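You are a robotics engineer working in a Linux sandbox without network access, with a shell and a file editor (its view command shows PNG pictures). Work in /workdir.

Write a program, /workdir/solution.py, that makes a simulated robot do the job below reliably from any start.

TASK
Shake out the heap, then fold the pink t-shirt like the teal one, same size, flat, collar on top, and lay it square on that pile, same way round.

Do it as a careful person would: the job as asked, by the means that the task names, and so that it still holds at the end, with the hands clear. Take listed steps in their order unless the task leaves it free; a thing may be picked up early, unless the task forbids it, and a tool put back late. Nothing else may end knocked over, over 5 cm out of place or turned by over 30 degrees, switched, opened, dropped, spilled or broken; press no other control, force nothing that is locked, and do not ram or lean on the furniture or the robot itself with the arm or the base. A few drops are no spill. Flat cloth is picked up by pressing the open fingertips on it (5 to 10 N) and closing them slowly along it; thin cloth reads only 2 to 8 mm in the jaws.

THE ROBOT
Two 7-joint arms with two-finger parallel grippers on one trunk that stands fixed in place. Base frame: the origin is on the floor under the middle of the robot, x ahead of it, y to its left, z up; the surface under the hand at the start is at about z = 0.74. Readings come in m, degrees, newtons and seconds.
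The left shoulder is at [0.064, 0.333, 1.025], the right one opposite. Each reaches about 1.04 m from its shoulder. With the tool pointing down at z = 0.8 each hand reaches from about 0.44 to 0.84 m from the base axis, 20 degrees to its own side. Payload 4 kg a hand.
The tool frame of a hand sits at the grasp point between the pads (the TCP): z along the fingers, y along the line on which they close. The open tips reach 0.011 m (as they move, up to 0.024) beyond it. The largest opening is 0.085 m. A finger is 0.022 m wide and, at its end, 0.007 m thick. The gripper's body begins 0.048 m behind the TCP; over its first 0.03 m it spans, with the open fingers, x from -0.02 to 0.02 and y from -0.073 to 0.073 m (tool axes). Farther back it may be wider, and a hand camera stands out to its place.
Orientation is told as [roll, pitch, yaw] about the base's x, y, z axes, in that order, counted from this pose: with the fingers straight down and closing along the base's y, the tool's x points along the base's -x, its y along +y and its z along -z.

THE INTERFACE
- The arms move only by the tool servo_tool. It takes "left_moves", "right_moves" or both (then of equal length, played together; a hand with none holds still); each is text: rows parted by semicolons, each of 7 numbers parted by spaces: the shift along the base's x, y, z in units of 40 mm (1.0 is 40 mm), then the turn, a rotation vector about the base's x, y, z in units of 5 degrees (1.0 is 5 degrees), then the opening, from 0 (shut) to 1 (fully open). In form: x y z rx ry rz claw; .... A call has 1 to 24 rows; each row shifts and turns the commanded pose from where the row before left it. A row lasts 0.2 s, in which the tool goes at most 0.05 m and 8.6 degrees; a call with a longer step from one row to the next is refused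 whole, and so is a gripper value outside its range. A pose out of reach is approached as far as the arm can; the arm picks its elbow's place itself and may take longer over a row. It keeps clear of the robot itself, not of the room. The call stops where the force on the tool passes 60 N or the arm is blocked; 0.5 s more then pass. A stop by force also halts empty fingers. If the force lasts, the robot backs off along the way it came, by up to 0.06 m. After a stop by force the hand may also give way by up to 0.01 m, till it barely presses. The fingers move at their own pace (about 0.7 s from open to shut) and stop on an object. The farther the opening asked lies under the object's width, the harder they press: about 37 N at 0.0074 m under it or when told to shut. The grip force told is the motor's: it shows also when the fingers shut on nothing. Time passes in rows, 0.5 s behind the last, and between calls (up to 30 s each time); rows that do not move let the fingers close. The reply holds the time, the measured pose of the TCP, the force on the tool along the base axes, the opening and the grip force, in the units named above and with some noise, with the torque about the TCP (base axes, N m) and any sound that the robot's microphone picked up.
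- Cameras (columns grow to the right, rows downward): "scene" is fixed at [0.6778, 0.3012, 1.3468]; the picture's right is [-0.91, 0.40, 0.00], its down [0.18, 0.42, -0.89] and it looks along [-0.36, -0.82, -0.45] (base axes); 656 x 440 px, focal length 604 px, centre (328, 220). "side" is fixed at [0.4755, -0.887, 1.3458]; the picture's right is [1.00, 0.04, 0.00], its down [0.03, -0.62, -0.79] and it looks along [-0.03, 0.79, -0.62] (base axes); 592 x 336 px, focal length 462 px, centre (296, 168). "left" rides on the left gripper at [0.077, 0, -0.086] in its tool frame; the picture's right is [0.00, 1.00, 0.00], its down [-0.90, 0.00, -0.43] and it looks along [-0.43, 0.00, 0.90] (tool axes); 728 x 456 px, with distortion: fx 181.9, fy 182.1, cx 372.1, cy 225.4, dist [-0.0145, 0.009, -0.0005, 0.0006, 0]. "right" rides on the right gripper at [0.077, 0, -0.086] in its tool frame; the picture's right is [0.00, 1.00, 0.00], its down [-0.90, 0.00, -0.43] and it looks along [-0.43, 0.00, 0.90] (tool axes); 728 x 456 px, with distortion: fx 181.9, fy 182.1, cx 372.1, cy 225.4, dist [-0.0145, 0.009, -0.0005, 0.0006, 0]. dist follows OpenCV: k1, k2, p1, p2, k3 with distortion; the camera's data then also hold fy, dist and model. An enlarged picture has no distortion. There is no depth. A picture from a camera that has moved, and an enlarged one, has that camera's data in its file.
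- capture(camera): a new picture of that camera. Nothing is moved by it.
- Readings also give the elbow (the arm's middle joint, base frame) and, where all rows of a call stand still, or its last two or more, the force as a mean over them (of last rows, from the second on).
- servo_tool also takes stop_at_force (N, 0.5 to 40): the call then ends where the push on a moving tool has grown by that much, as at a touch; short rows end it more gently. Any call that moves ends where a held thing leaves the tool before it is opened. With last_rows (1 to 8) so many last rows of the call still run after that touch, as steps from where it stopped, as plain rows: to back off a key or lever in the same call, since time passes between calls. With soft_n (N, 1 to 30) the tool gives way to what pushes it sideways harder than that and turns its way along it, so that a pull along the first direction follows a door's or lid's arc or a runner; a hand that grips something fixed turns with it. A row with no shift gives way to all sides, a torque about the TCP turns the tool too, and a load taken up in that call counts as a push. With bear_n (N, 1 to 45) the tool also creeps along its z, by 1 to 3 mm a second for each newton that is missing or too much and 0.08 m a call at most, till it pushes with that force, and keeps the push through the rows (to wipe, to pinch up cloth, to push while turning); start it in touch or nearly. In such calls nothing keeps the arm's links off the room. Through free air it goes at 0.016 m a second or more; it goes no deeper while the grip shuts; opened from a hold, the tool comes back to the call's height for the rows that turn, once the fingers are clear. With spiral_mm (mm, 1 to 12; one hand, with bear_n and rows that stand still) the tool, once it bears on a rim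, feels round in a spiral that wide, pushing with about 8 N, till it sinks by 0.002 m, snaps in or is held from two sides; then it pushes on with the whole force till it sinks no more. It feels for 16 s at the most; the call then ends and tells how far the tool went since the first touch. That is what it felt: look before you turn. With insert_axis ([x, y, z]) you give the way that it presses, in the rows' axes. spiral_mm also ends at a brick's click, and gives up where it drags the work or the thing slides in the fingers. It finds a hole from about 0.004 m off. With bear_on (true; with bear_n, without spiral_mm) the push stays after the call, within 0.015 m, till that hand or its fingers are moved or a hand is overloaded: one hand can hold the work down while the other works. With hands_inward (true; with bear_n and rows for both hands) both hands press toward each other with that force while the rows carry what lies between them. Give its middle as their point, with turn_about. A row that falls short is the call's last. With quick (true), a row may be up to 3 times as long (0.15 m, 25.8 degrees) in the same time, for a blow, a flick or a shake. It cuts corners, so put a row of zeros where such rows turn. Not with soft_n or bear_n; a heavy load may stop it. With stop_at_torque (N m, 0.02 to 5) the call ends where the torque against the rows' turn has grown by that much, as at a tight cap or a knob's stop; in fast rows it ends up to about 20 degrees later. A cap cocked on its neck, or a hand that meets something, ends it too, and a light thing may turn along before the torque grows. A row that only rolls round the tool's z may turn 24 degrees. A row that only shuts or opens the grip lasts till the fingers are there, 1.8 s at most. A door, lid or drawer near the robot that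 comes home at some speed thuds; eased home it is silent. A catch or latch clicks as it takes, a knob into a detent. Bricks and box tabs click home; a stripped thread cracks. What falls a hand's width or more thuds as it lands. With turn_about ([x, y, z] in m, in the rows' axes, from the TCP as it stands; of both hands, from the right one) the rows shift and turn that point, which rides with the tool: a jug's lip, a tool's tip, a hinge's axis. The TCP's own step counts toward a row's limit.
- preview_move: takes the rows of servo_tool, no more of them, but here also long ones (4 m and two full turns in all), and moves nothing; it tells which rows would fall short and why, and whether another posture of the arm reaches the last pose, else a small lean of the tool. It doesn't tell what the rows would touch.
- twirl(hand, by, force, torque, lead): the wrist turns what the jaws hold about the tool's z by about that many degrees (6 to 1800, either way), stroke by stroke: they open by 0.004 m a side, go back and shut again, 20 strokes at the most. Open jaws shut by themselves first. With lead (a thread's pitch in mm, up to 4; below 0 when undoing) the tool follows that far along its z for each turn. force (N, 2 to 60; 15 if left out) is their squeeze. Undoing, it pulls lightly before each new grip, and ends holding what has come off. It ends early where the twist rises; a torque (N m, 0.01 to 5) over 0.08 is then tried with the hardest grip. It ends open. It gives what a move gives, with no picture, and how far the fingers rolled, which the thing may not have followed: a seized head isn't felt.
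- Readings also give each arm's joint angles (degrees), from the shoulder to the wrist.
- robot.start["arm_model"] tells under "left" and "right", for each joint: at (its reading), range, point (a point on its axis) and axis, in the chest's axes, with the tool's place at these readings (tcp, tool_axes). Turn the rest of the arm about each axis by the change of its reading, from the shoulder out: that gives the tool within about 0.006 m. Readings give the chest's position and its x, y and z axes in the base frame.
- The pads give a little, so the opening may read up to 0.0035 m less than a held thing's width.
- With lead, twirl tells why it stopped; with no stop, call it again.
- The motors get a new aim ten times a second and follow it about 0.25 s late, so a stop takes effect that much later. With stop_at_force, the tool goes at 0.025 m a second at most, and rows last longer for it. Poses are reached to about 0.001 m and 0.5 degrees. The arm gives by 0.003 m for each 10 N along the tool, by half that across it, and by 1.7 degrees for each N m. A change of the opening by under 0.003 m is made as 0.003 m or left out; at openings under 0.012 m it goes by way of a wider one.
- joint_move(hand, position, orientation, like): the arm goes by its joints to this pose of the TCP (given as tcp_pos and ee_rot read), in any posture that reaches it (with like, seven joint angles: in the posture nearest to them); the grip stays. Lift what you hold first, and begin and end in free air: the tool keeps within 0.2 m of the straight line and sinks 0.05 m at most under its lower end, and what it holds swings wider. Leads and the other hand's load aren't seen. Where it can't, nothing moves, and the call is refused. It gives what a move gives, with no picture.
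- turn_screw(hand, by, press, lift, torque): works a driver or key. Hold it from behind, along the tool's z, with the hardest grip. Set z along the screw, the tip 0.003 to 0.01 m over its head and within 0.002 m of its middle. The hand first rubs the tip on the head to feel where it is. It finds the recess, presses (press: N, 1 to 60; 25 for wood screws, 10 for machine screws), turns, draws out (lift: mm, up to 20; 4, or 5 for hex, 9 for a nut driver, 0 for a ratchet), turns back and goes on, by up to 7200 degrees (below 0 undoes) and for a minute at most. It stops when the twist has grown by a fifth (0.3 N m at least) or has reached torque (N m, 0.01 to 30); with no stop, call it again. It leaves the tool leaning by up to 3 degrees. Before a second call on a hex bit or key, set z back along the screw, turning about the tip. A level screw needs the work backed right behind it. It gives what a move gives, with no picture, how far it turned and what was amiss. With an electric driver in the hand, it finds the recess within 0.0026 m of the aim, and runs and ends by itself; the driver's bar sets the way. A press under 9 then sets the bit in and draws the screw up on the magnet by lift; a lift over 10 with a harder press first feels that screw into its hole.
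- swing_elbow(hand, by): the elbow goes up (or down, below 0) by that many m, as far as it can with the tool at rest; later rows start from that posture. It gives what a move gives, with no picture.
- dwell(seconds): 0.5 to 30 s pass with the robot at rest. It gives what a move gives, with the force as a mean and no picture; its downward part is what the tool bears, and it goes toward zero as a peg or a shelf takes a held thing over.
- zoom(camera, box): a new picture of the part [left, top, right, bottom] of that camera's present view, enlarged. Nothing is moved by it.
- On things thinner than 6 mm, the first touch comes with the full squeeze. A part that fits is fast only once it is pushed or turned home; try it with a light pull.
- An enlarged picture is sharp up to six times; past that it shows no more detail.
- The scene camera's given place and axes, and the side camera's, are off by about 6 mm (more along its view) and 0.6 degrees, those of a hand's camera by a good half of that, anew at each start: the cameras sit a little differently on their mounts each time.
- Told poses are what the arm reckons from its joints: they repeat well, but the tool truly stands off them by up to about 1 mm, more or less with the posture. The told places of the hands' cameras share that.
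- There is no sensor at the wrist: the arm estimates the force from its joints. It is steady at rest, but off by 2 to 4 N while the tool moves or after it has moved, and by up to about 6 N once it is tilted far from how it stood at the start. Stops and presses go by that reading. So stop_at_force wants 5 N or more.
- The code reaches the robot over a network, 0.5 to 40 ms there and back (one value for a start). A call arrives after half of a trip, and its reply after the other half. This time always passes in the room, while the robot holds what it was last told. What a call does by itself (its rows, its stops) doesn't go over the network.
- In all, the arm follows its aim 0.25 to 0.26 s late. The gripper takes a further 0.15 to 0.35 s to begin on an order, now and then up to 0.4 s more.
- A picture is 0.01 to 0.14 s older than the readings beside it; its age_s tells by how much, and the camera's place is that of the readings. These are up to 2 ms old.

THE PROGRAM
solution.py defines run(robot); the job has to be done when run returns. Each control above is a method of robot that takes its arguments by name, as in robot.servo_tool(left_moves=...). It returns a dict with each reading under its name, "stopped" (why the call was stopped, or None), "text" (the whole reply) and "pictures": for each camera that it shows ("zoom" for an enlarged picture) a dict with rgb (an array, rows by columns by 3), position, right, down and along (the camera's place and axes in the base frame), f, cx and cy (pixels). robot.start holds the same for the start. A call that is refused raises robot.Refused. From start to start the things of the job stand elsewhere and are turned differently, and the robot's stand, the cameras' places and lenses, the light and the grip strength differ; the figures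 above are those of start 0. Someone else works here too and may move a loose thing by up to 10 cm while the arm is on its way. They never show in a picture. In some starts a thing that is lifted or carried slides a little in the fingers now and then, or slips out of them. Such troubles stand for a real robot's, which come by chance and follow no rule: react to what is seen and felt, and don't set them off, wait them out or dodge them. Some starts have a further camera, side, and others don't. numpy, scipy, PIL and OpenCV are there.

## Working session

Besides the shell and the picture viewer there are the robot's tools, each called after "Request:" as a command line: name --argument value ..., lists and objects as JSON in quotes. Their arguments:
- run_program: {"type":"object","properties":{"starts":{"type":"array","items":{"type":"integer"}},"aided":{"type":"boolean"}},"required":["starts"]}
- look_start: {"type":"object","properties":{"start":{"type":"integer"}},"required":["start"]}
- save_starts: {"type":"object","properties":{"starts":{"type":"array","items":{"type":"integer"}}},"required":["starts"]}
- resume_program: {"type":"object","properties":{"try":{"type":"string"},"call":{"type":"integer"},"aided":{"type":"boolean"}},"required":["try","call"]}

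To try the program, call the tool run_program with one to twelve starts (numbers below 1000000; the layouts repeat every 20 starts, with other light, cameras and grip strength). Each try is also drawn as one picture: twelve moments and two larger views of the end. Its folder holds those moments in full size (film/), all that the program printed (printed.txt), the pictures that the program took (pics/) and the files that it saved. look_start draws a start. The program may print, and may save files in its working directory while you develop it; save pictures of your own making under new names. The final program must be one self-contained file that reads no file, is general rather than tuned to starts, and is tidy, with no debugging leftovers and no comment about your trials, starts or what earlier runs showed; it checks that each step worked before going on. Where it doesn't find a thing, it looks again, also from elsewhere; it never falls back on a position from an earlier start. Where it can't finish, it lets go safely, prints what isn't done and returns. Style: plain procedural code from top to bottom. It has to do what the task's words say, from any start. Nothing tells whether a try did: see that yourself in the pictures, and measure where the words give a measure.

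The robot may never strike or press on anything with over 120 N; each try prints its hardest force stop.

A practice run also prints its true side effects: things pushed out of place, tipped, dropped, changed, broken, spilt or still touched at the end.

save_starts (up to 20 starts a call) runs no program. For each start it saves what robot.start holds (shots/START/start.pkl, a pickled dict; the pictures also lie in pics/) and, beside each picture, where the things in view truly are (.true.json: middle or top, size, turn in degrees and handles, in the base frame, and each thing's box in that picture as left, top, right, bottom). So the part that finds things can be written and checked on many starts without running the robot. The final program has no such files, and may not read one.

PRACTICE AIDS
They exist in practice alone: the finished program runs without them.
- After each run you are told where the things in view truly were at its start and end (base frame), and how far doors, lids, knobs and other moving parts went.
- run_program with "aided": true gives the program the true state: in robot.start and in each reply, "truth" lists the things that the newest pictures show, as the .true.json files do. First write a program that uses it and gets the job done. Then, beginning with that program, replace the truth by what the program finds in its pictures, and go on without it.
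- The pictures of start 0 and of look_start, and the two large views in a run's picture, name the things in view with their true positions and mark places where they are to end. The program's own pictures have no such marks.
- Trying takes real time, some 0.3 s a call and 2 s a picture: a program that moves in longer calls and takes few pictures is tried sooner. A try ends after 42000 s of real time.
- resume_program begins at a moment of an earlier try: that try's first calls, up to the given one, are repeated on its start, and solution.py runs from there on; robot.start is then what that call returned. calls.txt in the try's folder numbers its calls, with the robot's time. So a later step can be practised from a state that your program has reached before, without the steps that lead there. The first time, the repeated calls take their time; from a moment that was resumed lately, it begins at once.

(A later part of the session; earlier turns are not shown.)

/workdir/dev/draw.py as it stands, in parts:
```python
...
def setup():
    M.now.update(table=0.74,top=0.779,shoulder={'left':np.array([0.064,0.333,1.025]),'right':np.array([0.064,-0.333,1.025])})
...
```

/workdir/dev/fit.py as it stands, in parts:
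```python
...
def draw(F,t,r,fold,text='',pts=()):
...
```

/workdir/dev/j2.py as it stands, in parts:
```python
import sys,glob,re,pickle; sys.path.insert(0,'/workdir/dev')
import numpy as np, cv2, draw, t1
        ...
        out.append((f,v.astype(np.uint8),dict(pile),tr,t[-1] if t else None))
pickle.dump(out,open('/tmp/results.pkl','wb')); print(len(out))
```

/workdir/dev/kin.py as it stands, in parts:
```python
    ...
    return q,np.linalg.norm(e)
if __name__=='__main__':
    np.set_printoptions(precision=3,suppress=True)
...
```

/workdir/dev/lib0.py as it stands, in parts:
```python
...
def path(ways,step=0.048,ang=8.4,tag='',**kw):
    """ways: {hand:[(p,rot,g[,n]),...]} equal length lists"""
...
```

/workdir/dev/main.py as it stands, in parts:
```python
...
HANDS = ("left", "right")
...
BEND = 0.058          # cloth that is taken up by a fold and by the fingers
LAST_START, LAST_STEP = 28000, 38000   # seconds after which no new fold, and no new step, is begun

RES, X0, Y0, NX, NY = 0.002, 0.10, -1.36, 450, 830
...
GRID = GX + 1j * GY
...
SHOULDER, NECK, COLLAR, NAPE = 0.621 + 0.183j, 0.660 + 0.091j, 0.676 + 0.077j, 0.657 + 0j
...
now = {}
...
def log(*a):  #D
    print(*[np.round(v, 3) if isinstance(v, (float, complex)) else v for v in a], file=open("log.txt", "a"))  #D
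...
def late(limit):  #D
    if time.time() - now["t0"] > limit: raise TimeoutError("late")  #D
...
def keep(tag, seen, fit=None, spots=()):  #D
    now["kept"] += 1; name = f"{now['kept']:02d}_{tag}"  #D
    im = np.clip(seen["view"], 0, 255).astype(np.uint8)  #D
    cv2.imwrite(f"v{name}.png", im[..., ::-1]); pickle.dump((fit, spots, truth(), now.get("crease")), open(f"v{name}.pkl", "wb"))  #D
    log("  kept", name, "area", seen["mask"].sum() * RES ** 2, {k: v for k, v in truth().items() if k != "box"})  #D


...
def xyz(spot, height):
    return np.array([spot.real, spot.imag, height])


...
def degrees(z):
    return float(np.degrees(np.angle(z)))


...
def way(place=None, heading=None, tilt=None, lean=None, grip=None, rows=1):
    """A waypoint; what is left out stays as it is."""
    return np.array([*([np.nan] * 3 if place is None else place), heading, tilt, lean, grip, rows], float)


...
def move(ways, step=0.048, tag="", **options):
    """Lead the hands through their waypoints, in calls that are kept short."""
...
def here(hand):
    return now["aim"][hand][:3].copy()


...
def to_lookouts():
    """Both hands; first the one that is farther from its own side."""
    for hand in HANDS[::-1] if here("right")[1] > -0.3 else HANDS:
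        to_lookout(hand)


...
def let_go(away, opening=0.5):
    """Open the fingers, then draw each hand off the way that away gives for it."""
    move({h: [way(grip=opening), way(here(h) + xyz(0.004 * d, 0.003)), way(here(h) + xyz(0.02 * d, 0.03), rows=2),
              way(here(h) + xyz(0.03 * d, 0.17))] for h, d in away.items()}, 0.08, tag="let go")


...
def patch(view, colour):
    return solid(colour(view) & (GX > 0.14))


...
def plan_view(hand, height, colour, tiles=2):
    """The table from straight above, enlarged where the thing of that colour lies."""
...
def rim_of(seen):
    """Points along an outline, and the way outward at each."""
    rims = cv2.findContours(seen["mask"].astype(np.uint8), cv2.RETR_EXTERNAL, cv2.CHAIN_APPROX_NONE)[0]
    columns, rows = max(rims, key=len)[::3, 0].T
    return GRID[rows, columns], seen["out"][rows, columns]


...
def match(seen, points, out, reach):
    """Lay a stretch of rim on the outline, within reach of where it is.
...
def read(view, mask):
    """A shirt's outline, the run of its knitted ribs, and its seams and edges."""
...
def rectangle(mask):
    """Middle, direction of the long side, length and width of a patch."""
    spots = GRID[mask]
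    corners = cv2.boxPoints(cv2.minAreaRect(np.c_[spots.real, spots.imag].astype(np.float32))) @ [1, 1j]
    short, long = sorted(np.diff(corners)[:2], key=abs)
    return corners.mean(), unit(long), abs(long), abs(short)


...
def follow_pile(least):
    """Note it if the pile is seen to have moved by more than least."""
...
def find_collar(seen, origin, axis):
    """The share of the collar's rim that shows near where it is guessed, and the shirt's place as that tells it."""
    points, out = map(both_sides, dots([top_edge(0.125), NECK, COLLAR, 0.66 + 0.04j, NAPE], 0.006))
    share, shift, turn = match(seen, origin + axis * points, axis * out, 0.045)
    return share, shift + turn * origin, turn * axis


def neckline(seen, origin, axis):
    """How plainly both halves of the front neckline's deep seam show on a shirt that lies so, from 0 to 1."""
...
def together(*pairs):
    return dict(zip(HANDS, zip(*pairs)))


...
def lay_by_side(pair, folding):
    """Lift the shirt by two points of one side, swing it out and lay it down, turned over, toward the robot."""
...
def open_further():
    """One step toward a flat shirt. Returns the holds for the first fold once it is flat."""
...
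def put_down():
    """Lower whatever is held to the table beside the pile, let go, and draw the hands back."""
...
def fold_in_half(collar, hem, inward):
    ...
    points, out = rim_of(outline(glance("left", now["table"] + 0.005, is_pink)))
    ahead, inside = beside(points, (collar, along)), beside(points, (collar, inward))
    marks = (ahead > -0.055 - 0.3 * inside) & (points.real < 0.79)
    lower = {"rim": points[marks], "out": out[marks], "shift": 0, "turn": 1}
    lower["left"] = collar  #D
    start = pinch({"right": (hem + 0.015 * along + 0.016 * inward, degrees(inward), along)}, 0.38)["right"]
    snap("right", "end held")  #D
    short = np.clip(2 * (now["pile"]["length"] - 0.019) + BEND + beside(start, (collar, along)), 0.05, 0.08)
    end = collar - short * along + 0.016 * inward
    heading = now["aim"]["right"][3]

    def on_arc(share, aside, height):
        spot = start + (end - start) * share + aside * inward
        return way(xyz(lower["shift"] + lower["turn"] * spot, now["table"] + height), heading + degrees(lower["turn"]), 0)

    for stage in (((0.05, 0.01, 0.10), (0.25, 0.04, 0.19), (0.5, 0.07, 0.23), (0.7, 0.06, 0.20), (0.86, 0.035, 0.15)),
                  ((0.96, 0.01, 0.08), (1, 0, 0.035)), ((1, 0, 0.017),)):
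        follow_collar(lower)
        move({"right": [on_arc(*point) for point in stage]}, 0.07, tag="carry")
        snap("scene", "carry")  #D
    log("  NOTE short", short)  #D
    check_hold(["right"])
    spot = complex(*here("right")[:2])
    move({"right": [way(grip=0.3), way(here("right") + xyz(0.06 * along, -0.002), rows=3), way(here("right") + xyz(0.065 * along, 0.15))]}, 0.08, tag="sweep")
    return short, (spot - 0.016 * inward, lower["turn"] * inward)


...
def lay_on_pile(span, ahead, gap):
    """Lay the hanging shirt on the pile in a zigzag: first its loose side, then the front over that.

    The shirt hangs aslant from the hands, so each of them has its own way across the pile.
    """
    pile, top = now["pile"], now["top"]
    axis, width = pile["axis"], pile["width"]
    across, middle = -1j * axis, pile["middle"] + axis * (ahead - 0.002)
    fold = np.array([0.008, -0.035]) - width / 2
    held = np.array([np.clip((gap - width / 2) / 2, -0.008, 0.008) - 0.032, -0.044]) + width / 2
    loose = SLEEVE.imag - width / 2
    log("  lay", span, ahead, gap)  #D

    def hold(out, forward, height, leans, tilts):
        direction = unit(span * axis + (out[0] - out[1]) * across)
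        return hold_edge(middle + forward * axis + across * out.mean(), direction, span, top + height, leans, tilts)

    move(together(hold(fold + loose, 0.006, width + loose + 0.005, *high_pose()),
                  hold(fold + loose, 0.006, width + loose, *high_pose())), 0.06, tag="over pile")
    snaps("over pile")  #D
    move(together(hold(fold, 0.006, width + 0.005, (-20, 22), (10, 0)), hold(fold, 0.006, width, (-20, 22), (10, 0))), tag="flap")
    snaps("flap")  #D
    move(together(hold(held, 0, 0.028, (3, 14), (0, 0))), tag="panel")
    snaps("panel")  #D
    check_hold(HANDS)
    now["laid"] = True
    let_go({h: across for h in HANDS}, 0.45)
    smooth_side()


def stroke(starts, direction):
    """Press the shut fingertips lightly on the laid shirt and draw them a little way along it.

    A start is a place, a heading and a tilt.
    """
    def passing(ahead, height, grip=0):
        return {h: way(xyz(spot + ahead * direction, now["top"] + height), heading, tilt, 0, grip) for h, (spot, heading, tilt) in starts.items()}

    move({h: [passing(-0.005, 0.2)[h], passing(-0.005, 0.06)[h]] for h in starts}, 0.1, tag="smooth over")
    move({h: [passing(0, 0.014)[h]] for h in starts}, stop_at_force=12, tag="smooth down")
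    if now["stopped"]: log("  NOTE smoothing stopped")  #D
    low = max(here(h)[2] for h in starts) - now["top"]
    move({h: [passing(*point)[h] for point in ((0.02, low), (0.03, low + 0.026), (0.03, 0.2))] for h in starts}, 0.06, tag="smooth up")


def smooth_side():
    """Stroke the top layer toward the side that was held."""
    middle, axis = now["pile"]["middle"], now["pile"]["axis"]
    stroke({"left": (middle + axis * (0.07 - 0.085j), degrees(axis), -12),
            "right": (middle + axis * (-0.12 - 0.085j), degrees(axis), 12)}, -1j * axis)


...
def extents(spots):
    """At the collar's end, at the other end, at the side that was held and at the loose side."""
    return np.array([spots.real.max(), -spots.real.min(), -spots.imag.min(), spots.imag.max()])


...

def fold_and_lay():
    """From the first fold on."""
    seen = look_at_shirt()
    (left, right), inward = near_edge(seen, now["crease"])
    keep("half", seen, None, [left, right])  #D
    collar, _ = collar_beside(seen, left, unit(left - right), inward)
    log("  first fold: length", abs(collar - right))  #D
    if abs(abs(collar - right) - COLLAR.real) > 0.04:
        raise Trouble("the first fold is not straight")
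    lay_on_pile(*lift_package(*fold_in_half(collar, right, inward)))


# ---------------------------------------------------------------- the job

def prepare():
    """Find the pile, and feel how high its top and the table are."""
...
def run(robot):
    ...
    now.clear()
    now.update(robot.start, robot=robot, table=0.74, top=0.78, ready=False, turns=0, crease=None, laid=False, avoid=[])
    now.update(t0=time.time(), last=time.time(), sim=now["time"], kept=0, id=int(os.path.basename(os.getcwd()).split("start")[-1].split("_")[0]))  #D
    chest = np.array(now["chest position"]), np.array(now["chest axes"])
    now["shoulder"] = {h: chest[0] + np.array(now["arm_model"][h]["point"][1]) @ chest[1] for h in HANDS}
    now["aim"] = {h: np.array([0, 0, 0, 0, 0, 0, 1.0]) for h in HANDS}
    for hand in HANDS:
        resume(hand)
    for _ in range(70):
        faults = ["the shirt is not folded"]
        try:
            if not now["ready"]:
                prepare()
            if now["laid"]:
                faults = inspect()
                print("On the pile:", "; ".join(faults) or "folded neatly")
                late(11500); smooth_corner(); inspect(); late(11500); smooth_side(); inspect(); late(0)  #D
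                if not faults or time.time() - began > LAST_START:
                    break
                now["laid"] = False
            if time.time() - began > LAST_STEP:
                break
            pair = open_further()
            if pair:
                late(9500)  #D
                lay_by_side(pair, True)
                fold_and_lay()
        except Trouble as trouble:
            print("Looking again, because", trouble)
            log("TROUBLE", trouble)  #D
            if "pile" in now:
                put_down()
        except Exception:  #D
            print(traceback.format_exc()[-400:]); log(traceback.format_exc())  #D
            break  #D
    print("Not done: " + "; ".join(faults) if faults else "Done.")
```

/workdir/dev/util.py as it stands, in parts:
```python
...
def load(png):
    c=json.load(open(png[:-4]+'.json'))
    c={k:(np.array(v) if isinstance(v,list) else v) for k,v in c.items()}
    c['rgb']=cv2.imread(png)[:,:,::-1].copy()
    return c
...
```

```bash
cd /workdir; cat > dev/j3.py <<'E'
import sys,pickle; sys.path.insert(0,'/workdir/dev')
import numpy as np, cv2, draw, util
import main as M
from main import *
M.log=lambda *a:None
draw.setup()
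def measures(seen,pile):
    middle, axis = pile["middle"], pile["axis"]
    rim = rim_of(seen)[0]
    beyond = extents((rim - middle) / axis) - extents(pile["rim"])
    _, shift, turn = match(seen, middle + axis * pile["rim"], axis * pile["out"], 0.04)
    middle, axis = shift + turn * middle, turn * axis
    body=(GRID[seen["mask"]]-pile["middle"])/pile["axis"]
    stick=[];miss=[]
    for side in (-1,-1j,1j):
        z=body/side; lo,hi=np.percentile(z.imag,[0.5,99.5]); 
        if side==-1j: hi=lo+0.31
        if side==1j: lo=hi-0.31
        cols=np.arange(lo+0.004,hi,0.008)
        prof=np.array([z.real[abs(z.imag-c)<0.004].max(initial=0) for c in cols])
        stick.append(prof.max()-np.median(prof)); miss.append(np.median(prof)-prof[2:-2].min())
    share, origin, collar_axis = find_collar(seen, middle + axis * (pile["length"] / 2 - COLLAR.real), axis)
    aside = ((origin + collar_axis * NAPE - middle) / axis).imag
    aside2 = ((origin + collar_axis * NAPE - pile["middle"]) / pile["axis"]).imag
    front = neckline(seen, origin, collar_axis)
    chest = (seen["depth"] > 0.02) & (((GRID - origin) / collar_axis).real < NAPE.real - 0.11)
    creased = (seen["dark"][chest] > 0.025).mean() if chest.any() else 1
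    _,ax,L,W=rectangle(seen["mask"])
    return dict(beyond=beyond,stick=np.array(stick),miss=np.array(miss),turn=degrees(turn),share=share,aside=aside,aside2=aside2,front=front,creased=creased,fill=seen["mask"].sum()*RES**2/L/W,L=L,W=W,rot=(degrees(ax/pile["axis"])+90)%180-90)
if __name__=='__main__':
  R=[]
  for f,v,pile,tr,t in pickle.load(open('/tmp/results.pkl','rb')):
    v=v.astype(np.float32); seen=read(v,patch(v,is_pink)); m=measures(seen,pile); R.append((f,m))
    I=lambda a:' '.join(f'{1000*x:4.0f}' for x in np.atleast_1d(a))
    print(f[5:-11].replace('_start',' '),'bey',I(m['beyond']),'| dL,dW',I([m['beyond'][:2].sum(),m['beyond'][2:].sum()]),'| stick',I(m['stick']),'| miss',I(m['miss']),'| as',I([m['aside'],m['aside2']]),'cr',I(m['creased']),f"sh {m['share']:.2f} fr {m['front']:.2f} fill {m['fill']:.3f} rot {m['rot']:+.1f}",'h',I(tr['top_z']-.779) if tr else '')
  pickle.dump(R,open('/tmp/meas.pkl','wb'))
E
python3 dev/j3.py
```

```text
022 36/v15 bey   -9   42   25   25 | dL,dW   33   50 | stick   29   10    7 | miss   19   33   18 | as   -9    3 cr   65 sh 0.88 fr 1.00 fill 0.839 rot +0.2 h   48
022 37/v15 bey   -9   28   21   19 | dL,dW   19   40 | stick   15   17    3 | miss    5   14   12 | as   -9    8 cr   40 sh 0.75 fr 0.93 fill 0.859 rot -0.2 h   61
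022 38/v13 bey   -8   30   25   17 | dL,dW   22   43 | stick   18    7    3 | miss    9    8   10 | as   -1   14 cr    8 sh 0.83 fr 1.00 fill 0.868 rot -0.6 h   42
022 38/v14 bey   -7   51    1   30 | dL,dW   44   32 | stick   28    3   17 | miss   31  118   11 | as   -1    5 cr   29 sh 0.84 fr 1.00 fill 0.814 rot +3.0 h   51
022 39/v14 bey   -4   29   34   20 | dL,dW   24   54 | stick   14   10    6 | miss    5    4    9 | as   28   11 cr   17 sh 0.86 fr 1.00 fill 0.859 rot +1.6 h   47
022 41/v12 bey  -11   33   25   18 | dL,dW   21   44 | stick   18    7    6 | miss    8   10   11 | as   30   24 cr   34 sh 0.77 fr 1.00 fill 0.882 rot +2.9 h   68
022 41/v13 bey   -2   55   21   34 | dL,dW   53   55 | stick   33    8   17 | miss   30  155   14 | as   -5    1 cr   29 sh 0.75 fr 0.85 fill 0.797 rot +0.3 h   48
022 42/v13 bey   14   19   22   13 | dL,dW   33   36 | stick   13   11    1 | miss    5    7    4 | as    5   -4 cr   17 sh 0.88 fr 1.00 fill 0.880 rot -0.5 h   40
022 42/v14 bey    6   46    1   52 | dL,dW   53   53 | stick   22    3   34 | miss   22   40   25 | as   -7  -10 cr   22 sh 0.88 fr 0.93 fill 0.790 rot -1.1 h   42
022 43/v14 bey   15   17   18   13 | dL,dW   32   31 | stick   14    5    3 | miss    4    8   10 | as   -5    2 cr   16 sh 0.87 fr 1.00 fill 0.892 rot +3.0 h   50
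022 43/v15 bey    6   27   15   46 | dL,dW   33   61 | stick    7    8   25 | miss   38   30   15 | as   -0  -17 cr   14 sh 0.90 fr 1.00 fill 0.828 rot -3.9 h   53
022 44/v14 bey   -1   22   14   17 | dL,dW   21   32 | stick    8    7    3 | miss    7    8   16 | as   22    9 cr   29 sh 0.71 fr 1.00 fill 0.905 rot -0.4 h   46
022 44/v15 bey    1   37    5   31 | dL,dW   39   36 | stick   16    3   10 | miss    9   14   17 | as  -13  -11 cr   14 sh 0.60 fr 0.99 fill 0.870 rot +0.0 h   40
022 45/v14 bey    4   24   11   23 | dL,dW   28   34 | stick   14    4    2 | miss    3    2    9 | as   -6   17 cr   10 sh 0.82 fr 1.00 fill 0.899 rot +1.1 h   43
022 45/v15 bey    7   15   10   32 | dL,dW   22   42 | stick    4    4   14 | miss   11   17    6 | as    4   -6 cr    2 sh 0.86 fr 1.00 fill 0.882 rot -1.2 h   47
023 48/v12 bey   11    2   25    4 | dL,dW   13   29 | stick   10   20    4 | miss   15   15    3 | as   13   11 cr   21 sh 0.85 fr 1.00 fill 0.888 rot -1.6 h   51
023 48/v13 bey   11    1   20    3 | dL,dW   12   23 | stick    8   12    4 | miss    9   15    6 | as    6    1 cr    4 sh 0.84 fr 1.00 fill 0.908 rot -1.8 h   51
023 49/v15 bey    4   -3   17    5 | dL,dW    1   21 | stick    6   19    3 | miss    3    8    8 | as   26   29 cr   18 sh 0.66 fr 1.00 fill 0.882 rot -0.2 h   42
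023 50/v12 bey    1   17   -4    5 | dL,dW   18    1 | stick   10   12    6 | miss    2    2   13 | as   19   26 cr   19 sh 0.70 fr 1.00 fill 0.881 rot +2.5 h   37
023 50/v13 bey   -0   18   -0    0 | dL,dW   17   -0 | stick   11   12    3 | miss    2    2   13 | as   15   19 cr    3 sh 0.76 fr 0.99 fill 0.883 rot +1.2 h   35
023 51/v12 bey   11    9    6    8 | dL,dW   20   13 | stick    9   10    3 | miss    4    2    6 | as  -19  -20 cr    6 sh 0.65 fr 1.00 fill 0.908 rot -1.9 h   47
023 51/v13 bey   11    8   15    5 | dL,dW   19   20 | stick    6   13    4 | miss    2    6    7 | as   -7  -18 cr    0 sh 0.67 fr 1.00 fill 0.913 rot -2.7 h   37
023 54/v16 bey   -7    9   11    6 | dL,dW    2   17 | stick    7   16    2 | miss    4    6   11 | as    6    9 cr   19 sh 0.75 fr 1.00 fill 0.892 rot -2.0 h   46
023 55/v13 bey    7    7   -5    3 | dL,dW   14   -2 | stick   11    7    1 | miss   10    3    8 | as    5   13 cr   25 sh 0.71 fr 1.00 fill 0.900 rot -0.2 h   46
023 55/v14 bey    9    8   -2    0 | dL,dW   17   -2 | stick   11    8    2 | miss    9    3    4 | as    1    2 cr   10 sh 0.75 fr 1.00 fill 0.897 rot -0.5 h   47
023 58/v14 bey   27   -7    7   11 | dL,dW   20   19 | stick   24   19    4 | miss   36   21   28 | as   15   13 cr   30 sh 0.80 fr 1.00 fill 0.889 rot -7.8 h   54
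024 60/v16 bey   -4   28   -6   15 | dL,dW   24    9 | stick   21    8    4 | miss    3    3   12 | as   -8   -2 cr    2 sh 0.87 fr 1.00 fill 0.883 rot -1.2 h   46
024 60/v17 bey  -14   27  -10   12 | dL,dW   13    2 | stick   16    6    6 | miss    5    5    8 | as    0    7 cr    9 sh 0.68 fr 1.00 fill 0.892 rot -0.8 h   46
024 60/v18 bey  -12   29   -7    9 | dL,dW   16    2 | stick   13    2    5 | miss    7    5    7 | as   -4   -0 cr    5 sh 0.77 fr 1.00 fill 0.906 rot -0.0 h   42
024 61/v17 bey   20    2   19    1 | dL,dW   22   20 | stick    7    9    2 | miss    4   14    6 | as    8   10 cr   14 sh 0.59 fr 1.00 fill 0.907 rot -4.0 h   38
024 61/v18 bey   17    3   19   -1 | dL,dW   20   17 | stick    7    9    2 | miss    4   14    5 | as   -1    5 cr    7 sh 0.57 fr 1.00 fill 0.911 rot -4.0 h   37
024 61/v19 bey   16    3   19   -5 | dL,dW   20   14 | stick    3    9    1 | miss    8   15    7 | as   -1   -2 cr   10 sh 0.59 fr 1.00 fill 0.913 rot -4.0 h   38
024 63/v13 bey   -1    9   -3    1 | dL,dW    7   -1 | stick    2   13   10 | miss    8    4    5 | as  -10    1 cr    9 sh 0.71 fr 1.00 fill 0.890 rot -2.5 h   50
024 63/v14 bey   -6   12   -6   -1 | dL,dW    7   -7 | stick    2   11    7 | miss    8    3    7 | as   -7    4 cr    5 sh 0.70 fr 1.00 fill 0.902 rot -2.3 h   51
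024 63/v15 bey   -5   15   -2   -3 | dL,dW    9   -5 | stick    3   13    8 | miss   10    4    7 | as   -6   -4 cr    8 sh 0.74 fr 1.00 fill 0.899 rot -2.8 h   49
024 64/v12 bey   -9    5   22   -2 | dL,dW   -4   20 | stick    5   22    6 | miss    5   12    8 | as    4   -7 cr    1 sh 0.55 fr 1.00 fill 0.876 rot -3.3 h   50
024 64/v13 bey  -10    9   22   -5 | dL,dW   -1   17 | stick    7   23    4 | miss   14   12    6 | as    7   -9 cr    6 sh 0.54 fr 0.93 fill 0.879 rot -2.3 h   48
024 64/v14 bey  -10    8   23   -7 | dL,dW   -1   16 | stick    6   23    5 | miss   29   13    5 | as    1  -19 cr    3 sh 0.54 fr 1.00 fill 0.878 rot -3.0 h   48
024 65/v15 bey    1    7   30   -0 | dL,dW    8   30 | stick    4   22    3 | miss    1   10    9 | as    2   -4 cr   12 sh 0.75 fr 1.00 fill 0.877 rot -1.0 h   36
024 65/v16 bey   -1   10   30   -3 | dL,dW    9   27 | stick    6   22    2 | miss    3    9    7 | as    8    2 cr    7 sh 0.71 fr 1.00 fill 0.884 rot -1.5 h   36
024 65/v17 bey   -3   10   31   -7 | dL,dW    7   24 | stick    3   19    5 | miss    5    6    5 | as    3  -11 cr    0 sh 0.75 fr 1.00 fill 0.892 rot -2.5 h   37
024 66/v13 bey   -2   19   22   -2 | dL,dW   17   19 | stick   16   15    2 | miss    6    5    5 | as    9    9 cr    1 sh 0.78 fr 1.00 fill 0.880 rot +0.1 h   35
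024 66/v14 bey   -2   21   20   -4 | dL,dW   19   15 | stick   16   13    2 | miss    7    5    6 | as   10   11 cr    1 sh 0.75 fr 1.00 fill 0.883 rot +1.6 h   35
024 66/v15 bey   -4   21   20   -9 | dL,dW   17   11 | stick   11   10    2 | miss   11    2    5 | as    6    1 cr    1 sh 0.79 fr 1.00 fill 0.895 rot +1.6 h   37
024 67/v14 bey  -45   48    9   49 | dL,dW    2   58 | stick   19   19   39 | miss   39   89   37 | as  -19  -22 cr   70 sh 0.53 fr 0.35 fill 0.802 rot -6.3 h   62
024 67/v15 bey  -48   47    7   49 | dL,dW   -0   56 | stick   19   18   40 | miss   39   78   32 | as  -17  -17 cr   84 sh 0.53 fr 0.47 fill 0.800 rot -5.8 h   61
024 67/v16 bey  -47   47    7   49 | dL,dW    0   56 | stick   19   17   41 | miss   39   81   30 | as  -21  -23 cr   81 sh 0.50 fr 0.37 fill 0.801 rot -5.9 h   60
024 68/v15 bey    8    9    6  -14 | dL,dW   17   -8 | stick   13    8    8 | miss    7    4   17 | as    9    6 cr    7 sh 0.73 fr 1.00 fill 0.875 rot -1.5 h   49
024 68/v16 bey   -1    6    4  -15 | dL,dW    6  -11 | stick    8    7    7 | miss    2    4   15 | as    8   13 cr   10 sh 0.69 fr 1.00 fill 0.896 rot -1.1 h   48
024 68/v17 bey    0    9    4  -15 | dL,dW   10  -11 | stick   11    7    9 | miss    8    4   17 | as    8    9 cr   11 sh 0.72 fr 1.00 fill 0.890 rot -1.2 h   48
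024 69/v13 bey   26   -8   20    4 | dL,dW   18   24 | stick   11   20    2 | miss   26   16    9 | as    7  -10 cr    6 sh 0.56 fr 0.65 fill 0.914 rot -5.3 h   42
024 69/v14 bey   27   -7   17    3 | dL,dW   20   20 | stick    7   16    1 | miss    6   17    8 | as   -5   -7 cr    3 sh 0.58 fr 1.00 fill 0.918 rot -3.7 h   39
024 69/v15 bey   27   -3   21   -2 | dL,dW   24   19 | stick    9   17    2 | miss   26   21    7 | as   12  -14 cr    1 sh 0.59 fr 1.00 fill 0.914 rot -4.5 h   39
024 70/v13 bey    6    2   10   13 | dL,dW    8   23 | stick    4   17    4 | miss    4    6   13 | as    2   11 cr    2 sh 0.85 fr 1.00 fill 0.890 rot -1.6 h   40
024 70/v14 bey    3    7    9    8 | dL,dW    9   18 | stick    8   17    2 | miss    3    5   10 | as    3    8 cr    5 sh 0.77 fr 1.00 fill 0.888 rot -0.8 h   40
024 70/v15 bey    3    8    9    7 | dL,dW   10   15 | stick    6   14    3 | miss    4    4    9 | as    1    3 cr    2 sh 0.79 fr 1.00 fill 0.897 rot -2.2 h   39
024 71/v12 bey   13   16   16   -7 | dL,dW   29    9 | stick   12   12    2 | miss    4    4    5 | as   20    8 cr    3 sh 0.72 fr 1.00 fill 0.873 rot -1.0 h   39
024 71/v13 bey    5   16   15   -8 | dL,dW   21    8 | stick   12   12    2 | miss    4    3    5 | as   23   11 cr    5 sh 0.77 fr 1.00 fill 0.879 rot -0.8 h   40
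024 71/v14 bey    7   17   22  -14 | dL,dW   24    7 | stick   10    9    3 | miss    5    4    4 | as   12   -6 cr    1 sh 0.78 fr 1.00 fill 0.895 rot -1.1 h   39
```

```bash
cd /workdir; grep -l Traceback runs/02[2-4]*/log.txt | xargs grep -h "Error" | sort | uniq -c; grep -h TROUBLE runs/02[2-4]*/log.txt | cut -c1-90 | sort | uniq -c; ls runs/024_start61/pics | sed -n 1,12p; ls runs/024_start61/pics | wc -l; cat runs/024_start61/pics/$(ls runs/024_start61/pics | grep zoom.json | tail -1); du -sh runs; df -h /workdir | tail -1
python3 - <<'E'
import re
s=open('/workdir/dev/main.py').read()
def rep(a,b):
    global s
    assert s.count(a)==1,(a,s.count(a))
    s=s.replace(a,b)
rep("LAST_START, LAST_STEP = 28000, 38000   # seconds after which no new fold, and no new step, is begun",
    "RAISED = 0.003        # the edges of a shirt on the pile look this much farther out than they are\nLAST_REDO, LAST_STEP = 26000, 36000   # seconds after which no fold is undone, and no new step is begun")
rep("end = collar - short * along + 0.016 * inward","end = collar - short * along + 0.023 * inward")
rep("return short, (spot - 0.016 * inward, lower[\"turn\"] * inward)","return short, (spot - 0.023 * inward, lower[\"turn\"] * inward)")
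rep("-0.008, 0.008) - 0.032, -0.044])","-0.008, 0.008) - 0.036, -0.044])")
a=s.index("def stroke(starts, direction):"); b=s.index("def fold_and_lay():")
s=s[:a]+'''def smooth_top():
    """Press the shut fingertips lightly on the laid shirt and stroke its top layer toward the side that was held."""
    middle, axis = now["pile"]["middle"], now["pile"]["axis"]

    def passing(ahead, height):
        return [way(xyz(middle + axis * (along - 1j * (0.085 + ahead)), now["top"] + height), degrees(axis), tilt, 0, 0)
                for along, tilt in ((0.07, -12), (-0.12, 12))]

    move(together(passing(-0.005, 0.2), passing(-0.005, 0.06)), 0.1, tag="smooth over")
    move(together(passing(0, 0.014)), stop_at_force=12, tag="smooth down")
    low = max(here(h)[2] for h in HANDS) - now["top"]
    move(together(passing(0.02, low), passing(0.03, low + 0.026), passing(0.03, 0.2)), 0.06, tag="smooth up")


'''+s[b:]
rep("    let_go({h: across for h in HANDS}, 0.45)\n    smooth_side()","    let_go({h: across for h in HANDS}, 0.45)\n    smooth_top()")
rep('''# ---------------------------------------------------------------- the job
''','''# ---------------------------------------------------------------- checking the result

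def extents(spots):
    """At the collar's end, at the other end, at the side that was held and at the loose side."""
    return np.array([spots.real.max(), -spots.real.min(), -spots.imag.min(), spots.imag.max()])


def bulge(spots):
    """How far the farthest of these places lies out beyond the usual line of their edge."""
    rows = np.round(spots.imag / 0.008)
    return spots.real.max() - np.median([spots.real[rows == row].max() for row in np.unique(rows)])


def measure(seen):
    """The shirt as it lies on the pile: its edges against the pile's, its shape, its collar and its creases."""
    pile = now["pile"]
    middle, axis = pile["middle"], pile["axis"]
    body = (GRID[seen["mask"]] - middle) / axis
    below_shoulders = body[body.real < body.real.min() + pile["length"] - 0.04]
    _, _, length, width = rectangle(seen["mask"])
    _, shift, turn = match(seen, middle + axis * pile["rim"], axis * pile["out"], 0.04)
    share, origin, up = find_collar(seen, shift + turn * (middle + axis * (pile["length"] / 2 - COLLAR.real)), turn * axis)
    chest = (seen["depth"] > 0.02) & (((GRID - origin) / up).real < NAPE.real - 0.11)
    return {"edges": extents(body) - extents(pile["rim"]) - RAISED,
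            "bulge": max(bulge(-body), bulge(1j * below_shoulders), bulge(-1j * below_shoulders)),
            "filled": len(body) * RES ** 2 / (length * width),
            "collar": share > 0.4 and neckline(seen, origin, up) > 0.7,
            "aside": ((origin + up * NAPE - middle) / axis).imag - body.imag.mean(),
            "creased": (seen["dark"][chest] > 0.025).mean() if chest.any() else 1}


def faults_of(lie, margin):
    checks = {"it is not square on the pile": abs(lie["edges"]).max() > 0.025 - margin,
              "its size is off": abs(lie["edges"].reshape(2, 2).sum(1)).max() > 0.025 - margin,
              "a part sticks out": lie["bulge"] > 0.015 or lie["filled"] < 0.865,
              "the collar is not on top in the middle": not lie["collar"] or abs(lie["aside"]) > 0.025 - margin,
              "it is creased": lie["creased"] > 0.019 - margin}
    return [fault for fault, found in checks.items() if found]


def inspect(margin):
    """Look at the shirt on the pile, stroke it again where that can mend it, and return its faults."""
    for strokes_left in (2, 1, 0):
        to_lookouts()
        follow_pile(0.01)
        view = plan_view("left", now["top"] + 0.006, is_pink)
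        lie = measure(read(view, patch(view, is_pink)))
        keep("result", read(view, patch(view, is_pink))); log("  result", lie)  #D
        faults = faults_of(lie, margin)
        print("On the pile: edges off by {:.0f}, {:.0f}, {:.0f} and {:.0f} mm,".format(*1000 * lie["edges"]),
              f"{1000 * lie['bulge']:.0f} mm sticking out, collar {1000 * lie['aside']:.0f} mm aside:", "; ".join(faults) or "neat")
        mendable = (lie["collar"] and lie["aside"] > -0.008 and lie["bulge"] < 0.022
                    and abs(lie["edges"]).max() < 0.025 and lie["edges"][2] < 0.025 - margin)
        if not (faults and mendable and strokes_left):
            return faults
        smooth_top()


# ---------------------------------------------------------------- the job
''')
a=s.index("    for _ in range(70):")
s=s[:a]+'''    for _ in range(70):
        faults = ["the shirt is not folded"]
        try:
            if not now["ready"]:
                prepare()
            if now["laid"]:
                faults = inspect(np.interp(time.time() - began, [0, LAST_REDO], [0.009, 0.001]))
                if not faults or time.time() - began > LAST_REDO:
                    break
                now["laid"] = False
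            if time.time() - began > LAST_STEP:
                break
            pair = open_further()
            if pair:
                late(9500)  #D
                print("The shirt lies flat; folding it.")
                lay_by_side(pair, True)
                fold_and_lay()
        except (Trouble, ValueError) as trouble:
            print("Looking again, because", trouble)
            log("TROUBLE", trouble, traceback.format_exc())  #D
            if "pile" in now:
                put_down()
        except Exception:  #D
            print(traceback.format_exc()[-400:]); log(traceback.format_exc())  #D
            break  #D
    print("Not done: " + "; ".join(faults) if faults else "Done.")
'''
open('/workdir/dev/main.py','w').write(s)
E
cat > dev/j4.py <<'E'
import sys,pickle; sys.path.insert(0,'/workdir/dev')
import numpy as np, draw
import main as M
from main import *
M.log=lambda *a:None
draw.setup()
for f,v,pile,tr,t in pickle.load(open('/tmp/results.pkl','rb')):
    if '022_' in f: continue
    M.now['pile']=pile; v=v.astype(np.float32); m=measure(read(v,patch(v,is_pink)))
    I=lambda a:' '.join(f'{1000*x:4.0f}' for x in np.atleast_1d(a))
    print(f[5:-11].replace('_start',' '),I(m['edges']),'| bulge',I(m['bulge']),'fill',I(m['filled']),m['collar'],'aside',I(m['aside']),'cr',I(m['creased']),[x[-9:] for x in faults_of(m,0.0067)],len(faults_of(m,0.002)))
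E
python3 dev/j4.py
```

```text
     36     if time.time() - now["t0"] > limit: raise TimeoutError("late")  #D
     36 TimeoutError: late
      1 TROUBLE stopped in row 1 (left hand): the held thing left the tool; the commanded pose is 
      1 TROUBLE stopped in row 8 (right hand): the held thing left the tool; the commanded pose is
      6 TROUBLE the collar does not lie in the middle
      1 TROUBLE the low end did not come down on the table
000_left.json
000_left.png
000_right.json
000_right.png
000_scene.json
000_scene.png
000_side.json
000_side.png
005_left.json
005_left.png
006_zoom.json
006_zoom.png
264
{"position": [0.5075, -0.0005, 1.2822], "right": [0.0027, -1.0, -0.0018], "down": [-0.9375, -0.0031, 0.3479], "along": [-0.3479, 0.0007, -0.9375], "f": 806.6, "cx": 95.3, "cy": 379.5, "age_s": 0.053}926M	runs
/dev/vda        252G  3.3G   78G   5% /
023 48/v12    9   -1   22    1 | bulge   20 fill  888 True aside   13 cr   21 [' the pile', 'ze is off', 'ticks out', 's creased'] 3
023 48/v13   10   -2   17    1 | bulge   13 fill  908 True aside    5 cr    4 [] 0
023 49/v15    1   -6   14    2 | bulge   19 fill  882 True aside   27 cr   18 ['ticks out', 'he middle', 's creased'] 3
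023 50/v12   -2   14   -7    3 | bulge   12 fill  881 True aside   19 cr   19 ['he middle', 's creased'] 1
023 50/v13   -1   15   -3   -3 | bulge   12 fill  883 True aside   15 cr    3 [] 0
023 51/v12    8    6    3    5 | bulge   10 fill  908 True aside  -24 cr    6 ['he middle'] 1
023 51/v13    8    5   12    2 | bulge   13 fill  913 True aside  -16 cr    0 [] 0
023 54/v16  -10    6    8    3 | bulge   16 fill  892 True aside    6 cr   19 ['ticks out', 's creased'] 2
023 55/v13    5    4   -8    0 | bulge   11 fill  900 True aside    4 cr   25 ['s creased'] 1
023 55/v14    6    5   -5   -2 | bulge   11 fill  897 True aside   -3 cr   10 [] 0
023 58/v14   25   -9    4    9 | bulge   25 fill  889 True aside    2 cr   30 [' the pile', 'ticks out', 's creased'] 3
024 60/v16   -5   25   -9   12 | bulge   22 fill  883 True aside  -15 cr    2 [' the pile', 'ze is off', 'ticks out'] 2
024 60/v17  -17   24  -13    9 | bulge   17 fill  892 True aside   -5 cr    9 [' the pile', 'ticks out'] 2
024 60/v18  -15   26  -10    6 | bulge   15 fill  906 True aside   -8 cr    5 [' the pile'] 1
024 61/v17   17   -1   16   -2 | bulge   10 fill  907 True aside   13 cr   14 ['s creased'] 0
024 61/v18   16    0   16   -4 | bulge   10 fill  911 True aside    9 cr    7 [] 0
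024 61/v19   15    1   16   -8 | bulge    9 fill  913 True aside    5 cr   10 [] 0
024 63/v13   -4    6   -5   -2 | bulge   13 fill  890 True aside   -4 cr    9 [] 0
024 63/v14   -8   10   -9   -4 | bulge   11 fill  902 True aside   -1 cr    5 [] 0
024 63/v15   -8   12   -5   -6 | bulge   13 fill  899 True aside   -5 cr    8 [] 0
024 64/v12  -11    3   20   -4 | bulge   24 fill  876 True aside   -4 cr    1 [' the pile', 'ticks out'] 1
024 64/v13  -12    6   20   -7 | bulge   23 fill  879 True aside   -5 cr    6 [' the pile', 'ticks out'] 1
024 64/v14  -12    6   21  -10 | bulge   24 fill  878 True aside  -13 cr    3 [' the pile', 'ticks out'] 1
024 65/v15   -0    4   27   -3 | bulge   22 fill  877 True aside    3 cr   12 [' the pile', 'ze is off', 'ticks out'] 3
024 65/v16   -3    7   28   -6 | bulge   23 fill  884 True aside   10 cr    7 [' the pile', 'ze is off', 'ticks out'] 2
024 65/v17   -4    7   29  -10 | bulge   19 fill  892 True aside    2 cr    0 [' the pile', 'ze is off', 'ticks out'] 2
024 66/v13   -5   16   19   -5 | bulge   17 fill  880 True aside   14 cr    1 [' the pile', 'ticks out'] 1
024 66/v14   -5   18   17   -7 | bulge   18 fill  883 True aside   16 cr    1 [' the pile', 'ticks out'] 1
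024 66/v15   -5   18   17  -12 | bulge   14 fill  895 True aside   11 cr    1 [' the pile'] 0
024 67/v14  -48   45    6   46 | bulge   45 fill  802 False aside  -35 cr   70 [' the pile', 'ze is off', 'ticks out', 'he middle', 's creased'] 5
024 67/v15  -49   44    4   47 | bulge   47 fill  800 False aside  -31 cr   84 [' the pile', 'ze is off', 'ticks out', 'he middle', 's creased'] 5
024 67/v16  -50   44    4   46 | bulge   47 fill  801 False aside  -36 cr   81 [' the pile', 'ze is off', 'ticks out', 'he middle', 's creased'] 5
024 68/v15    5    6    3  -16 | bulge   14 fill  875 True aside   15 cr    7 [] 0
024 68/v16   -2    3    2  -18 | bulge    8 fill  896 True aside   22 cr   10 [' the pile', 'he middle'] 0
024 68/v17   -3    6    2  -18 | bulge   11 fill  890 True aside   19 cr   11 [' the pile', 'he middle'] 0
024 69/v13   23  -11   17    2 | bulge   19 fill  914 False aside  -10 cr    6 [' the pile', 'ze is off', 'ticks out', 'he middle'] 2
024 69/v14   24   -9   14    0 | bulge   17 fill  918 True aside   -8 cr    3 [' the pile', 'ticks out'] 2
024 69/v15   24   -5   18   -5 | bulge   17 fill  914 True aside   -9 cr    1 [' the pile', 'ze is off', 'ticks out'] 2
024 70/v13    6   -1    7   10 | bulge   17 fill  890 True aside    3 cr    2 ['ticks out'] 1
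024 70/v14    0    4    7    5 | bulge   17 fill  888 True aside    2 cr    5 ['ticks out'] 1
024 70/v15    0    5    7    4 | bulge   14 fill  897 True aside   -1 cr    2 [] 0
024 71/v12   10   13   14  -10 | bulge   13 fill  873 True aside   16 cr    3 ['ze is off'] 1
024 71/v13    4   13   13  -11 | bulge   13 fill  879 True aside   19 cr    5 ['he middle'] 0
024 71/v14    4   14   19  -17 | bulge   12 fill  895 True aside   10 cr    1 [' the pile', 'ze is off'] 0
```

```bash
cd /workdir; sleep 100; cat /tmp/m1.txt; sed -n 1,60p solution.py; echo ...; sed -n 1030,1203p solution.py
```

```text
pile ((0.578+0.038j), np.complex128(0.9993908270190958+0.03489949670250097j))
  t=21 UPR left [ 0.48 -0.02  1.19] [ -1.   2. -44.  96.   8.  35.  -9.]
  t=29 UPR right [ 0.54 -0.49  1.5 ] [-33.   2. -15.  45.   0.  75.   0.]
  t=30 UPR right [ 0.41 -0.47  1.53] [-36. -22.  -3.  72. -14.  58.  10.]
  t=33 UPR right [ 0.49 -0.45  1.61] [-37.  -3. -15.  37.  -9.  74.   5.]
  t=41 UPR left [ 0.25 -0.21  1.27] [ 57.   3. -13.  82.  -1.  45.   2.]
The shirt lies flat; folding it.
  t=162 GAP 0.034 23 [ 0.65 -0.04  1.3 ] [ 0.45 -0.05  1.31]
  t=164 SHELF left [0.63 0.3  1.38]
On the pile: edges off by 8, -5, 7 and -4 mm, 22 mm sticking out, collar 23 mm aside: a part sticks out; the collar is not on top in the middle; it is creased
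On the pile: edges off by 8, -5, 7 and -4 mm, 22 mm sticking out, collar 23 mm aside: a part sticks out; the collar is not on top in the middle; it is creased
On the pile: edges off by 8, -5, 7 and -4 mm, 22 mm sticking out, collar 23 mm aside: a part sticks out; the collar is not on top in the middle; it is creased
  t=199 UPR left [0.35 0.3  1.2 ] [-21.  -5. -23.  84.  -2.  96.  -3.]
  t=206 UPR right [ 0.61 -0.24  1.3 ] [-26.  -0. -34.  84.  -2.  41.   2.]
  t=207 UPR right [ 0.59 -0.31  1.38] [-31.  -5. -28.  78.  -7.  48.   5.]
  t=211 UPR left [ 0.48 -0.02  1.19] [ -1.   2. -44.  96.   8.  35.  -9.]
  t=215 UPR right [ 0.41 -0.47  1.53] [-41. -22.  -4.  72. -18.  59.  13.]
late
T 217.72251892240388 real 234.38436341285706
"""Shake out the pink t-shirt, fold it like the teal one and lay it on that pile.

Places on the table are complex numbers, x + iy in the base frame. Places on the shirt are
complex too: the way up from the hem + i times the way out from the middle.
"""
import time

import cv2
import numpy as np
from scipy.spatial.transform import Rotation
cv2.setNumThreads(1)

HANDS = ("left", "right")
LOOK = {"left": ([0.44, 0.0, 1.17], [26, 25, -38, 56, 20, 102, -57]),
        "right": ([0.42, -0.62, 1.22], [-47, 24, -20, 42, 9, 112, 32])}
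TIP = 0.02            # cloth is held this far beyond the TCP
WRIST = 0.33          # from there back to the wrist
REACH = 0.955         # from the shoulder to a place on the table
INSET = 0.018         # from a folded edge to where its ends are measured
BEND = 0.058          # cloth that is taken up by a fold and by the fingers
RAISED = 0.003        # the edges of a shirt on the pile look this much farther out than they are
LAST_REDO, LAST_STEP = 26000, 36000   # seconds after which no fold is undone, and no new step is begun

RES, X0, Y0, NX, NY = 0.002, 0.10, -1.36, 450, 830
GX, GY = np.meshgrid(X0 + RES * np.arange(NX), Y0 + RES * np.arange(NY), indexing="ij")
GRID = GX + 1j * GY

HEM, ARMPIT, CUFF, SLEEVE = 0.247j, 0.409 + 0.247j, 0.395 + 0.297j, 0.534 + 0.362j
SHOULDER, NECK, COLLAR, NAPE = 0.621 + 0.183j, 0.660 + 0.091j, 0.676 + 0.077j, 0.657 + 0j
OUTLINE = [0j, HEM, ARMPIT, CUFF, SLEEVE, SHOULDER, NECK, COLLAR, 0.66 + 0.04j, NAPE]
SHEET = 0.2 - 0.55j   # where a drawing of the shirt lies in the grid

now = {}


class Trouble(Exception):
    """A step did not go as planned."""


# ---------------------------------------------------------------- moving the hands

def turned(state):
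    """Orientation of a hand state: x, y, z of the grip, heading, tilt, lean, opening."""
    return Rotation.from_euler("ZXY", [state[3], state[5], -state[4]], degrees=True) * Rotation.from_euler("z", 180, degrees=True)


def pointing(state):
    heading, tilt, lean = np.radians(state[3:6])
    flat = (np.sin(tilt) + 1j * np.cos(tilt) * np.sin(lean)) * np.exp(1j * heading)
    return np.array([flat.real, flat.imag, -np.cos(tilt) * np.cos(lean)])


def tcp(state):
    return state[:3] - TIP * pointing(state)


def xyz(spot, height):
    return np.array([spot.real, spot.imag, height])


...
    collar, gap = collar_beside(seen, left, along, inward)
    length = abs(collar - right)
    if not -0.04 < length - now["pile"]["length"] < 0.022:
        raise Trouble("the half fold is in the wrong place")
    spots = list(pinch({"left": (collar - (short - 0.006) * along + 0.017 * inward, degrees(along) - 12, inward),
                        "right": (right + 0.033 * along + 0.017 * inward, degrees(along), along)},
                       0.6, now["table"] + 0.002, lean=-6).values())
    span, centre = abs(spots[0] - spots[1]), np.mean(spots)
    ahead = beside(centre, ((collar + right) / 2, along))
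    pile, table = now["pile"], now["table"]
    high = table + SLEEVE.imag + pile["width"] / 2 + 0.07
    move(together(hold_edge(centre + 0.05 * inward, along, span, table + 0.15, (0, 0), (-10, 0)),
                  hold_edge(centre + 0.08 * inward, along, span, high, (-30, -30), (-35, 0)),
                  hold_edge(centre + 0.02 * inward, along, span, high - 0.03, (-30, -30), (-35, 0)),
                  hold_edge(centre + 0.09 * inward, along, span, high, (-30, -30), (-35, 0))), 0.1)
    move(together(hold_edge((centre + pile["middle"]) / 2 + 0.04, unit(along + pile["axis"]), span, high, (-50, -10), (20, 22))), 0.08)
    check_hold(HANDS)
    follow_pile(0.025)
    return span, ahead, gap


def lay_on_pile(span, ahead, gap):
    """Lay the hanging shirt on the pile in a zigzag: first its loose side, then the front over that.

    The shirt hangs aslant from the hands, so each of them has its own way across the pile.
    """
    pile, top = now["pile"], now["top"]
    axis, width = pile["axis"], pile["width"]
    across, middle = -1j * axis, pile["middle"] + axis * (ahead - 0.002)
    fold = np.array([0.008, -0.035]) - width / 2
    held = np.array([np.clip((gap - width / 2) / 2, -0.008, 0.008) - 0.036, -0.044]) + width / 2
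    loose = SLEEVE.imag - width / 2

    def hold(out, forward, height, leans, tilts):
        direction = unit(span * axis + (out[0] - out[1]) * across)
        return hold_edge(middle + forward * axis + across * out.mean(), direction, span, top + height, leans, tilts)

    move(together(hold(fold + loose, 0.006, width + loose + 0.005, *high_pose()),
                  hold(fold + loose, 0.006, width + loose, *high_pose())), 0.06)
    move(together(hold(fold, 0.006, width + 0.005, (-20, 22), (10, 0)), hold(fold, 0.006, width, (-20, 22), (10, 0))))
    move(together(hold(held, 0, 0.028, (3, 14), (0, 0))))
    check_hold(HANDS)
    now["laid"] = True
    let_go({h: across for h in HANDS}, 0.45)
    smooth_top()


def smooth_top():
    """Press the shut fingertips lightly on the laid shirt and stroke its top layer toward the side that was held."""
    middle, axis = now["pile"]["middle"], now["pile"]["axis"]

    def passing(ahead, height):
        return [way(xyz(middle + axis * (along - 1j * (0.085 + ahead)), now["top"] + height), degrees(axis), tilt, 0, 0)
                for along, tilt in ((0.07, -12), (-0.12, 12))]

    move(together(passing(-0.005, 0.2), passing(-0.005, 0.06)), 0.1)
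    move(together(passing(0, 0.014)), stop_at_force=12)
    low = max(here(h)[2] for h in HANDS) - now["top"]
    move(together(passing(0.02, low), passing(0.03, low + 0.026), passing(0.03, 0.2)), 0.06)


def fold_and_lay():
    """From the first fold on."""
    seen = look_at_shirt()
    (left, right), inward = near_edge(seen, now["crease"])
    collar, _ = collar_beside(seen, left, unit(left - right), inward)
    if abs(abs(collar - right) - COLLAR.real) > 0.04:
        raise Trouble("the first fold is not straight")
    lay_on_pile(*lift_package(*fold_in_half(collar, right, inward)))


# ---------------------------------------------------------------- checking the result

def extents(spots):
    """At the collar's end, at the other end, at the side that was held and at the loose side."""
    return np.array([spots.real.max(), -spots.real.min(), -spots.imag.min(), spots.imag.max()])


def bulge(spots):
    """How far the farthest of these places lies out beyond the usual line of their edge."""
    rows = np.round(spots.imag / 0.008)
    return spots.real.max() - np.median([spots.real[rows == row].max() for row in np.unique(rows)])


def measure(seen):
    """The shirt as it lies on the pile: its edges against the pile's, its shape, its collar and its creases."""
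    pile = now["pile"]
    middle, axis = pile["middle"], pile["axis"]
    body = (GRID[seen["mask"]] - middle) / axis
    below_shoulders = body[body.real < body.real.min() + pile["length"] - 0.04]
    _, _, length, width = rectangle(seen["mask"])
    _, shift, turn = match(seen, middle + axis * pile["rim"], axis * pile["out"], 0.04)
    share, origin, up = find_collar(seen, shift + turn * (middle + axis * (pile["length"] / 2 - COLLAR.real)), turn * axis)
    chest = (seen["depth"] > 0.02) & (((GRID - origin) / up).real < NAPE.real - 0.11)
    return {"edges": extents(body) - extents(pile["rim"]) - RAISED,
            "bulge": max(bulge(-body), bulge(1j * below_shoulders), bulge(-1j * below_shoulders)),
            "filled": len(body) * RES ** 2 / (length * width),
            "collar": share > 0.4 and neckline(seen, origin, up) > 0.7,
            "aside": ((origin + up * NAPE - middle) / axis).imag - body.imag.mean(),
            "creased": (seen["dark"][chest] > 0.025).mean() if chest.any() else 1}


def faults_of(lie, margin):
    checks = {"it is not square on the pile": abs(lie["edges"]).max() > 0.025 - margin,
              "its size is off": abs(lie["edges"].reshape(2, 2).sum(1)).max() > 0.025 - margin,
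              "a part sticks out": lie["bulge"] > 0.015 or lie["filled"] < 0.865,
              "the collar is not on top in the middle": not lie["collar"] or abs(lie["aside"]) > 0.025 - margin,
              "it is creased": lie["creased"] > 0.019 - margin}
    return [fault for fault, found in checks.items() if found]


def inspect(margin):
    """Look at the shirt on the pile, stroke it again where that can mend it, and return its faults."""
    for strokes_left in (2, 1, 0):
        to_lookouts()
        follow_pile(0.01)
        view = plan_view("left", now["top"] + 0.006, is_pink)
        lie = measure(read(view, patch(view, is_pink)))
        faults = faults_of(lie, margin)
        print("On the pile: edges off by {:.0f}, {:.0f}, {:.0f} and {:.0f} mm,".format(*1000 * lie["edges"]),
              f"{1000 * lie['bulge']:.0f} mm sticking out, collar {1000 * lie['aside']:.0f} mm aside:", "; ".join(faults) or "neat")
        mendable = (lie["collar"] and lie["aside"] > -0.008 and lie["bulge"] < 0.022
                    and abs(lie["edges"]).max() < 0.025 and lie["edges"][2] < 0.025 - margin)
        if not (faults and mendable and strokes_left):
            return faults
        smooth_top()


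# ---------------------------------------------------------------- the job

def prepare():
    """Find the pile, and feel how high its top and the table are."""
    to_lookouts()
    find_pile()
    clear = -depth_in(glance("right", now["table"], is_pink))
    spot = max(0.42 - 1j * np.arange(0.6, 0.95, 0.05), key=lambda s: min(at(clear, s), 0.25))
    now["table"] = feel_height("right", spot, now["table"])
    now["top"] = feel_height("left", now["pile"]["middle"] - 0.05, now["table"] + 0.04)
    to_lookouts()
    find_pile()
    now["ready"] = True


def run(robot):
    began = time.time()
    now.clear()
    now.update(robot.start, robot=robot, table=0.74, top=0.78, ready=False, turns=0, crease=None, laid=False, avoid=[])
    chest = np.array(now["chest position"]), np.array(now["chest axes"])
    now["shoulder"] = {h: chest[0] + np.array(now["arm_model"][h]["point"][1]) @ chest[1] for h in HANDS}
    now["aim"] = {h: np.array([0, 0, 0, 0, 0, 0, 1.0]) for h in HANDS}
    for hand in HANDS:
        resume(hand)
    for _ in range(70):
        faults = ["the shirt is not folded"]
        try:
            if not now["ready"]:
                prepare()
            if now["laid"]:
                faults = inspect(np.interp(time.time() - began, [0, LAST_REDO], [0.009, 0.001]))
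                if not faults or time.time() - began > LAST_REDO:
                    break
                now["laid"] = False
            if time.time() - began > LAST_STEP:
                break
            pair = open_further()
            if pair:
                print("The shirt lies flat; folding it.")
                lay_by_side(pair, True)
                fold_and_lay()
        except (Trouble, ValueError) as trouble:
            print("Looking again, because", trouble)
            if "pile" in now:
                put_down()
    print("Not done: " + "; ".join(faults) if faults else "Done.")
```

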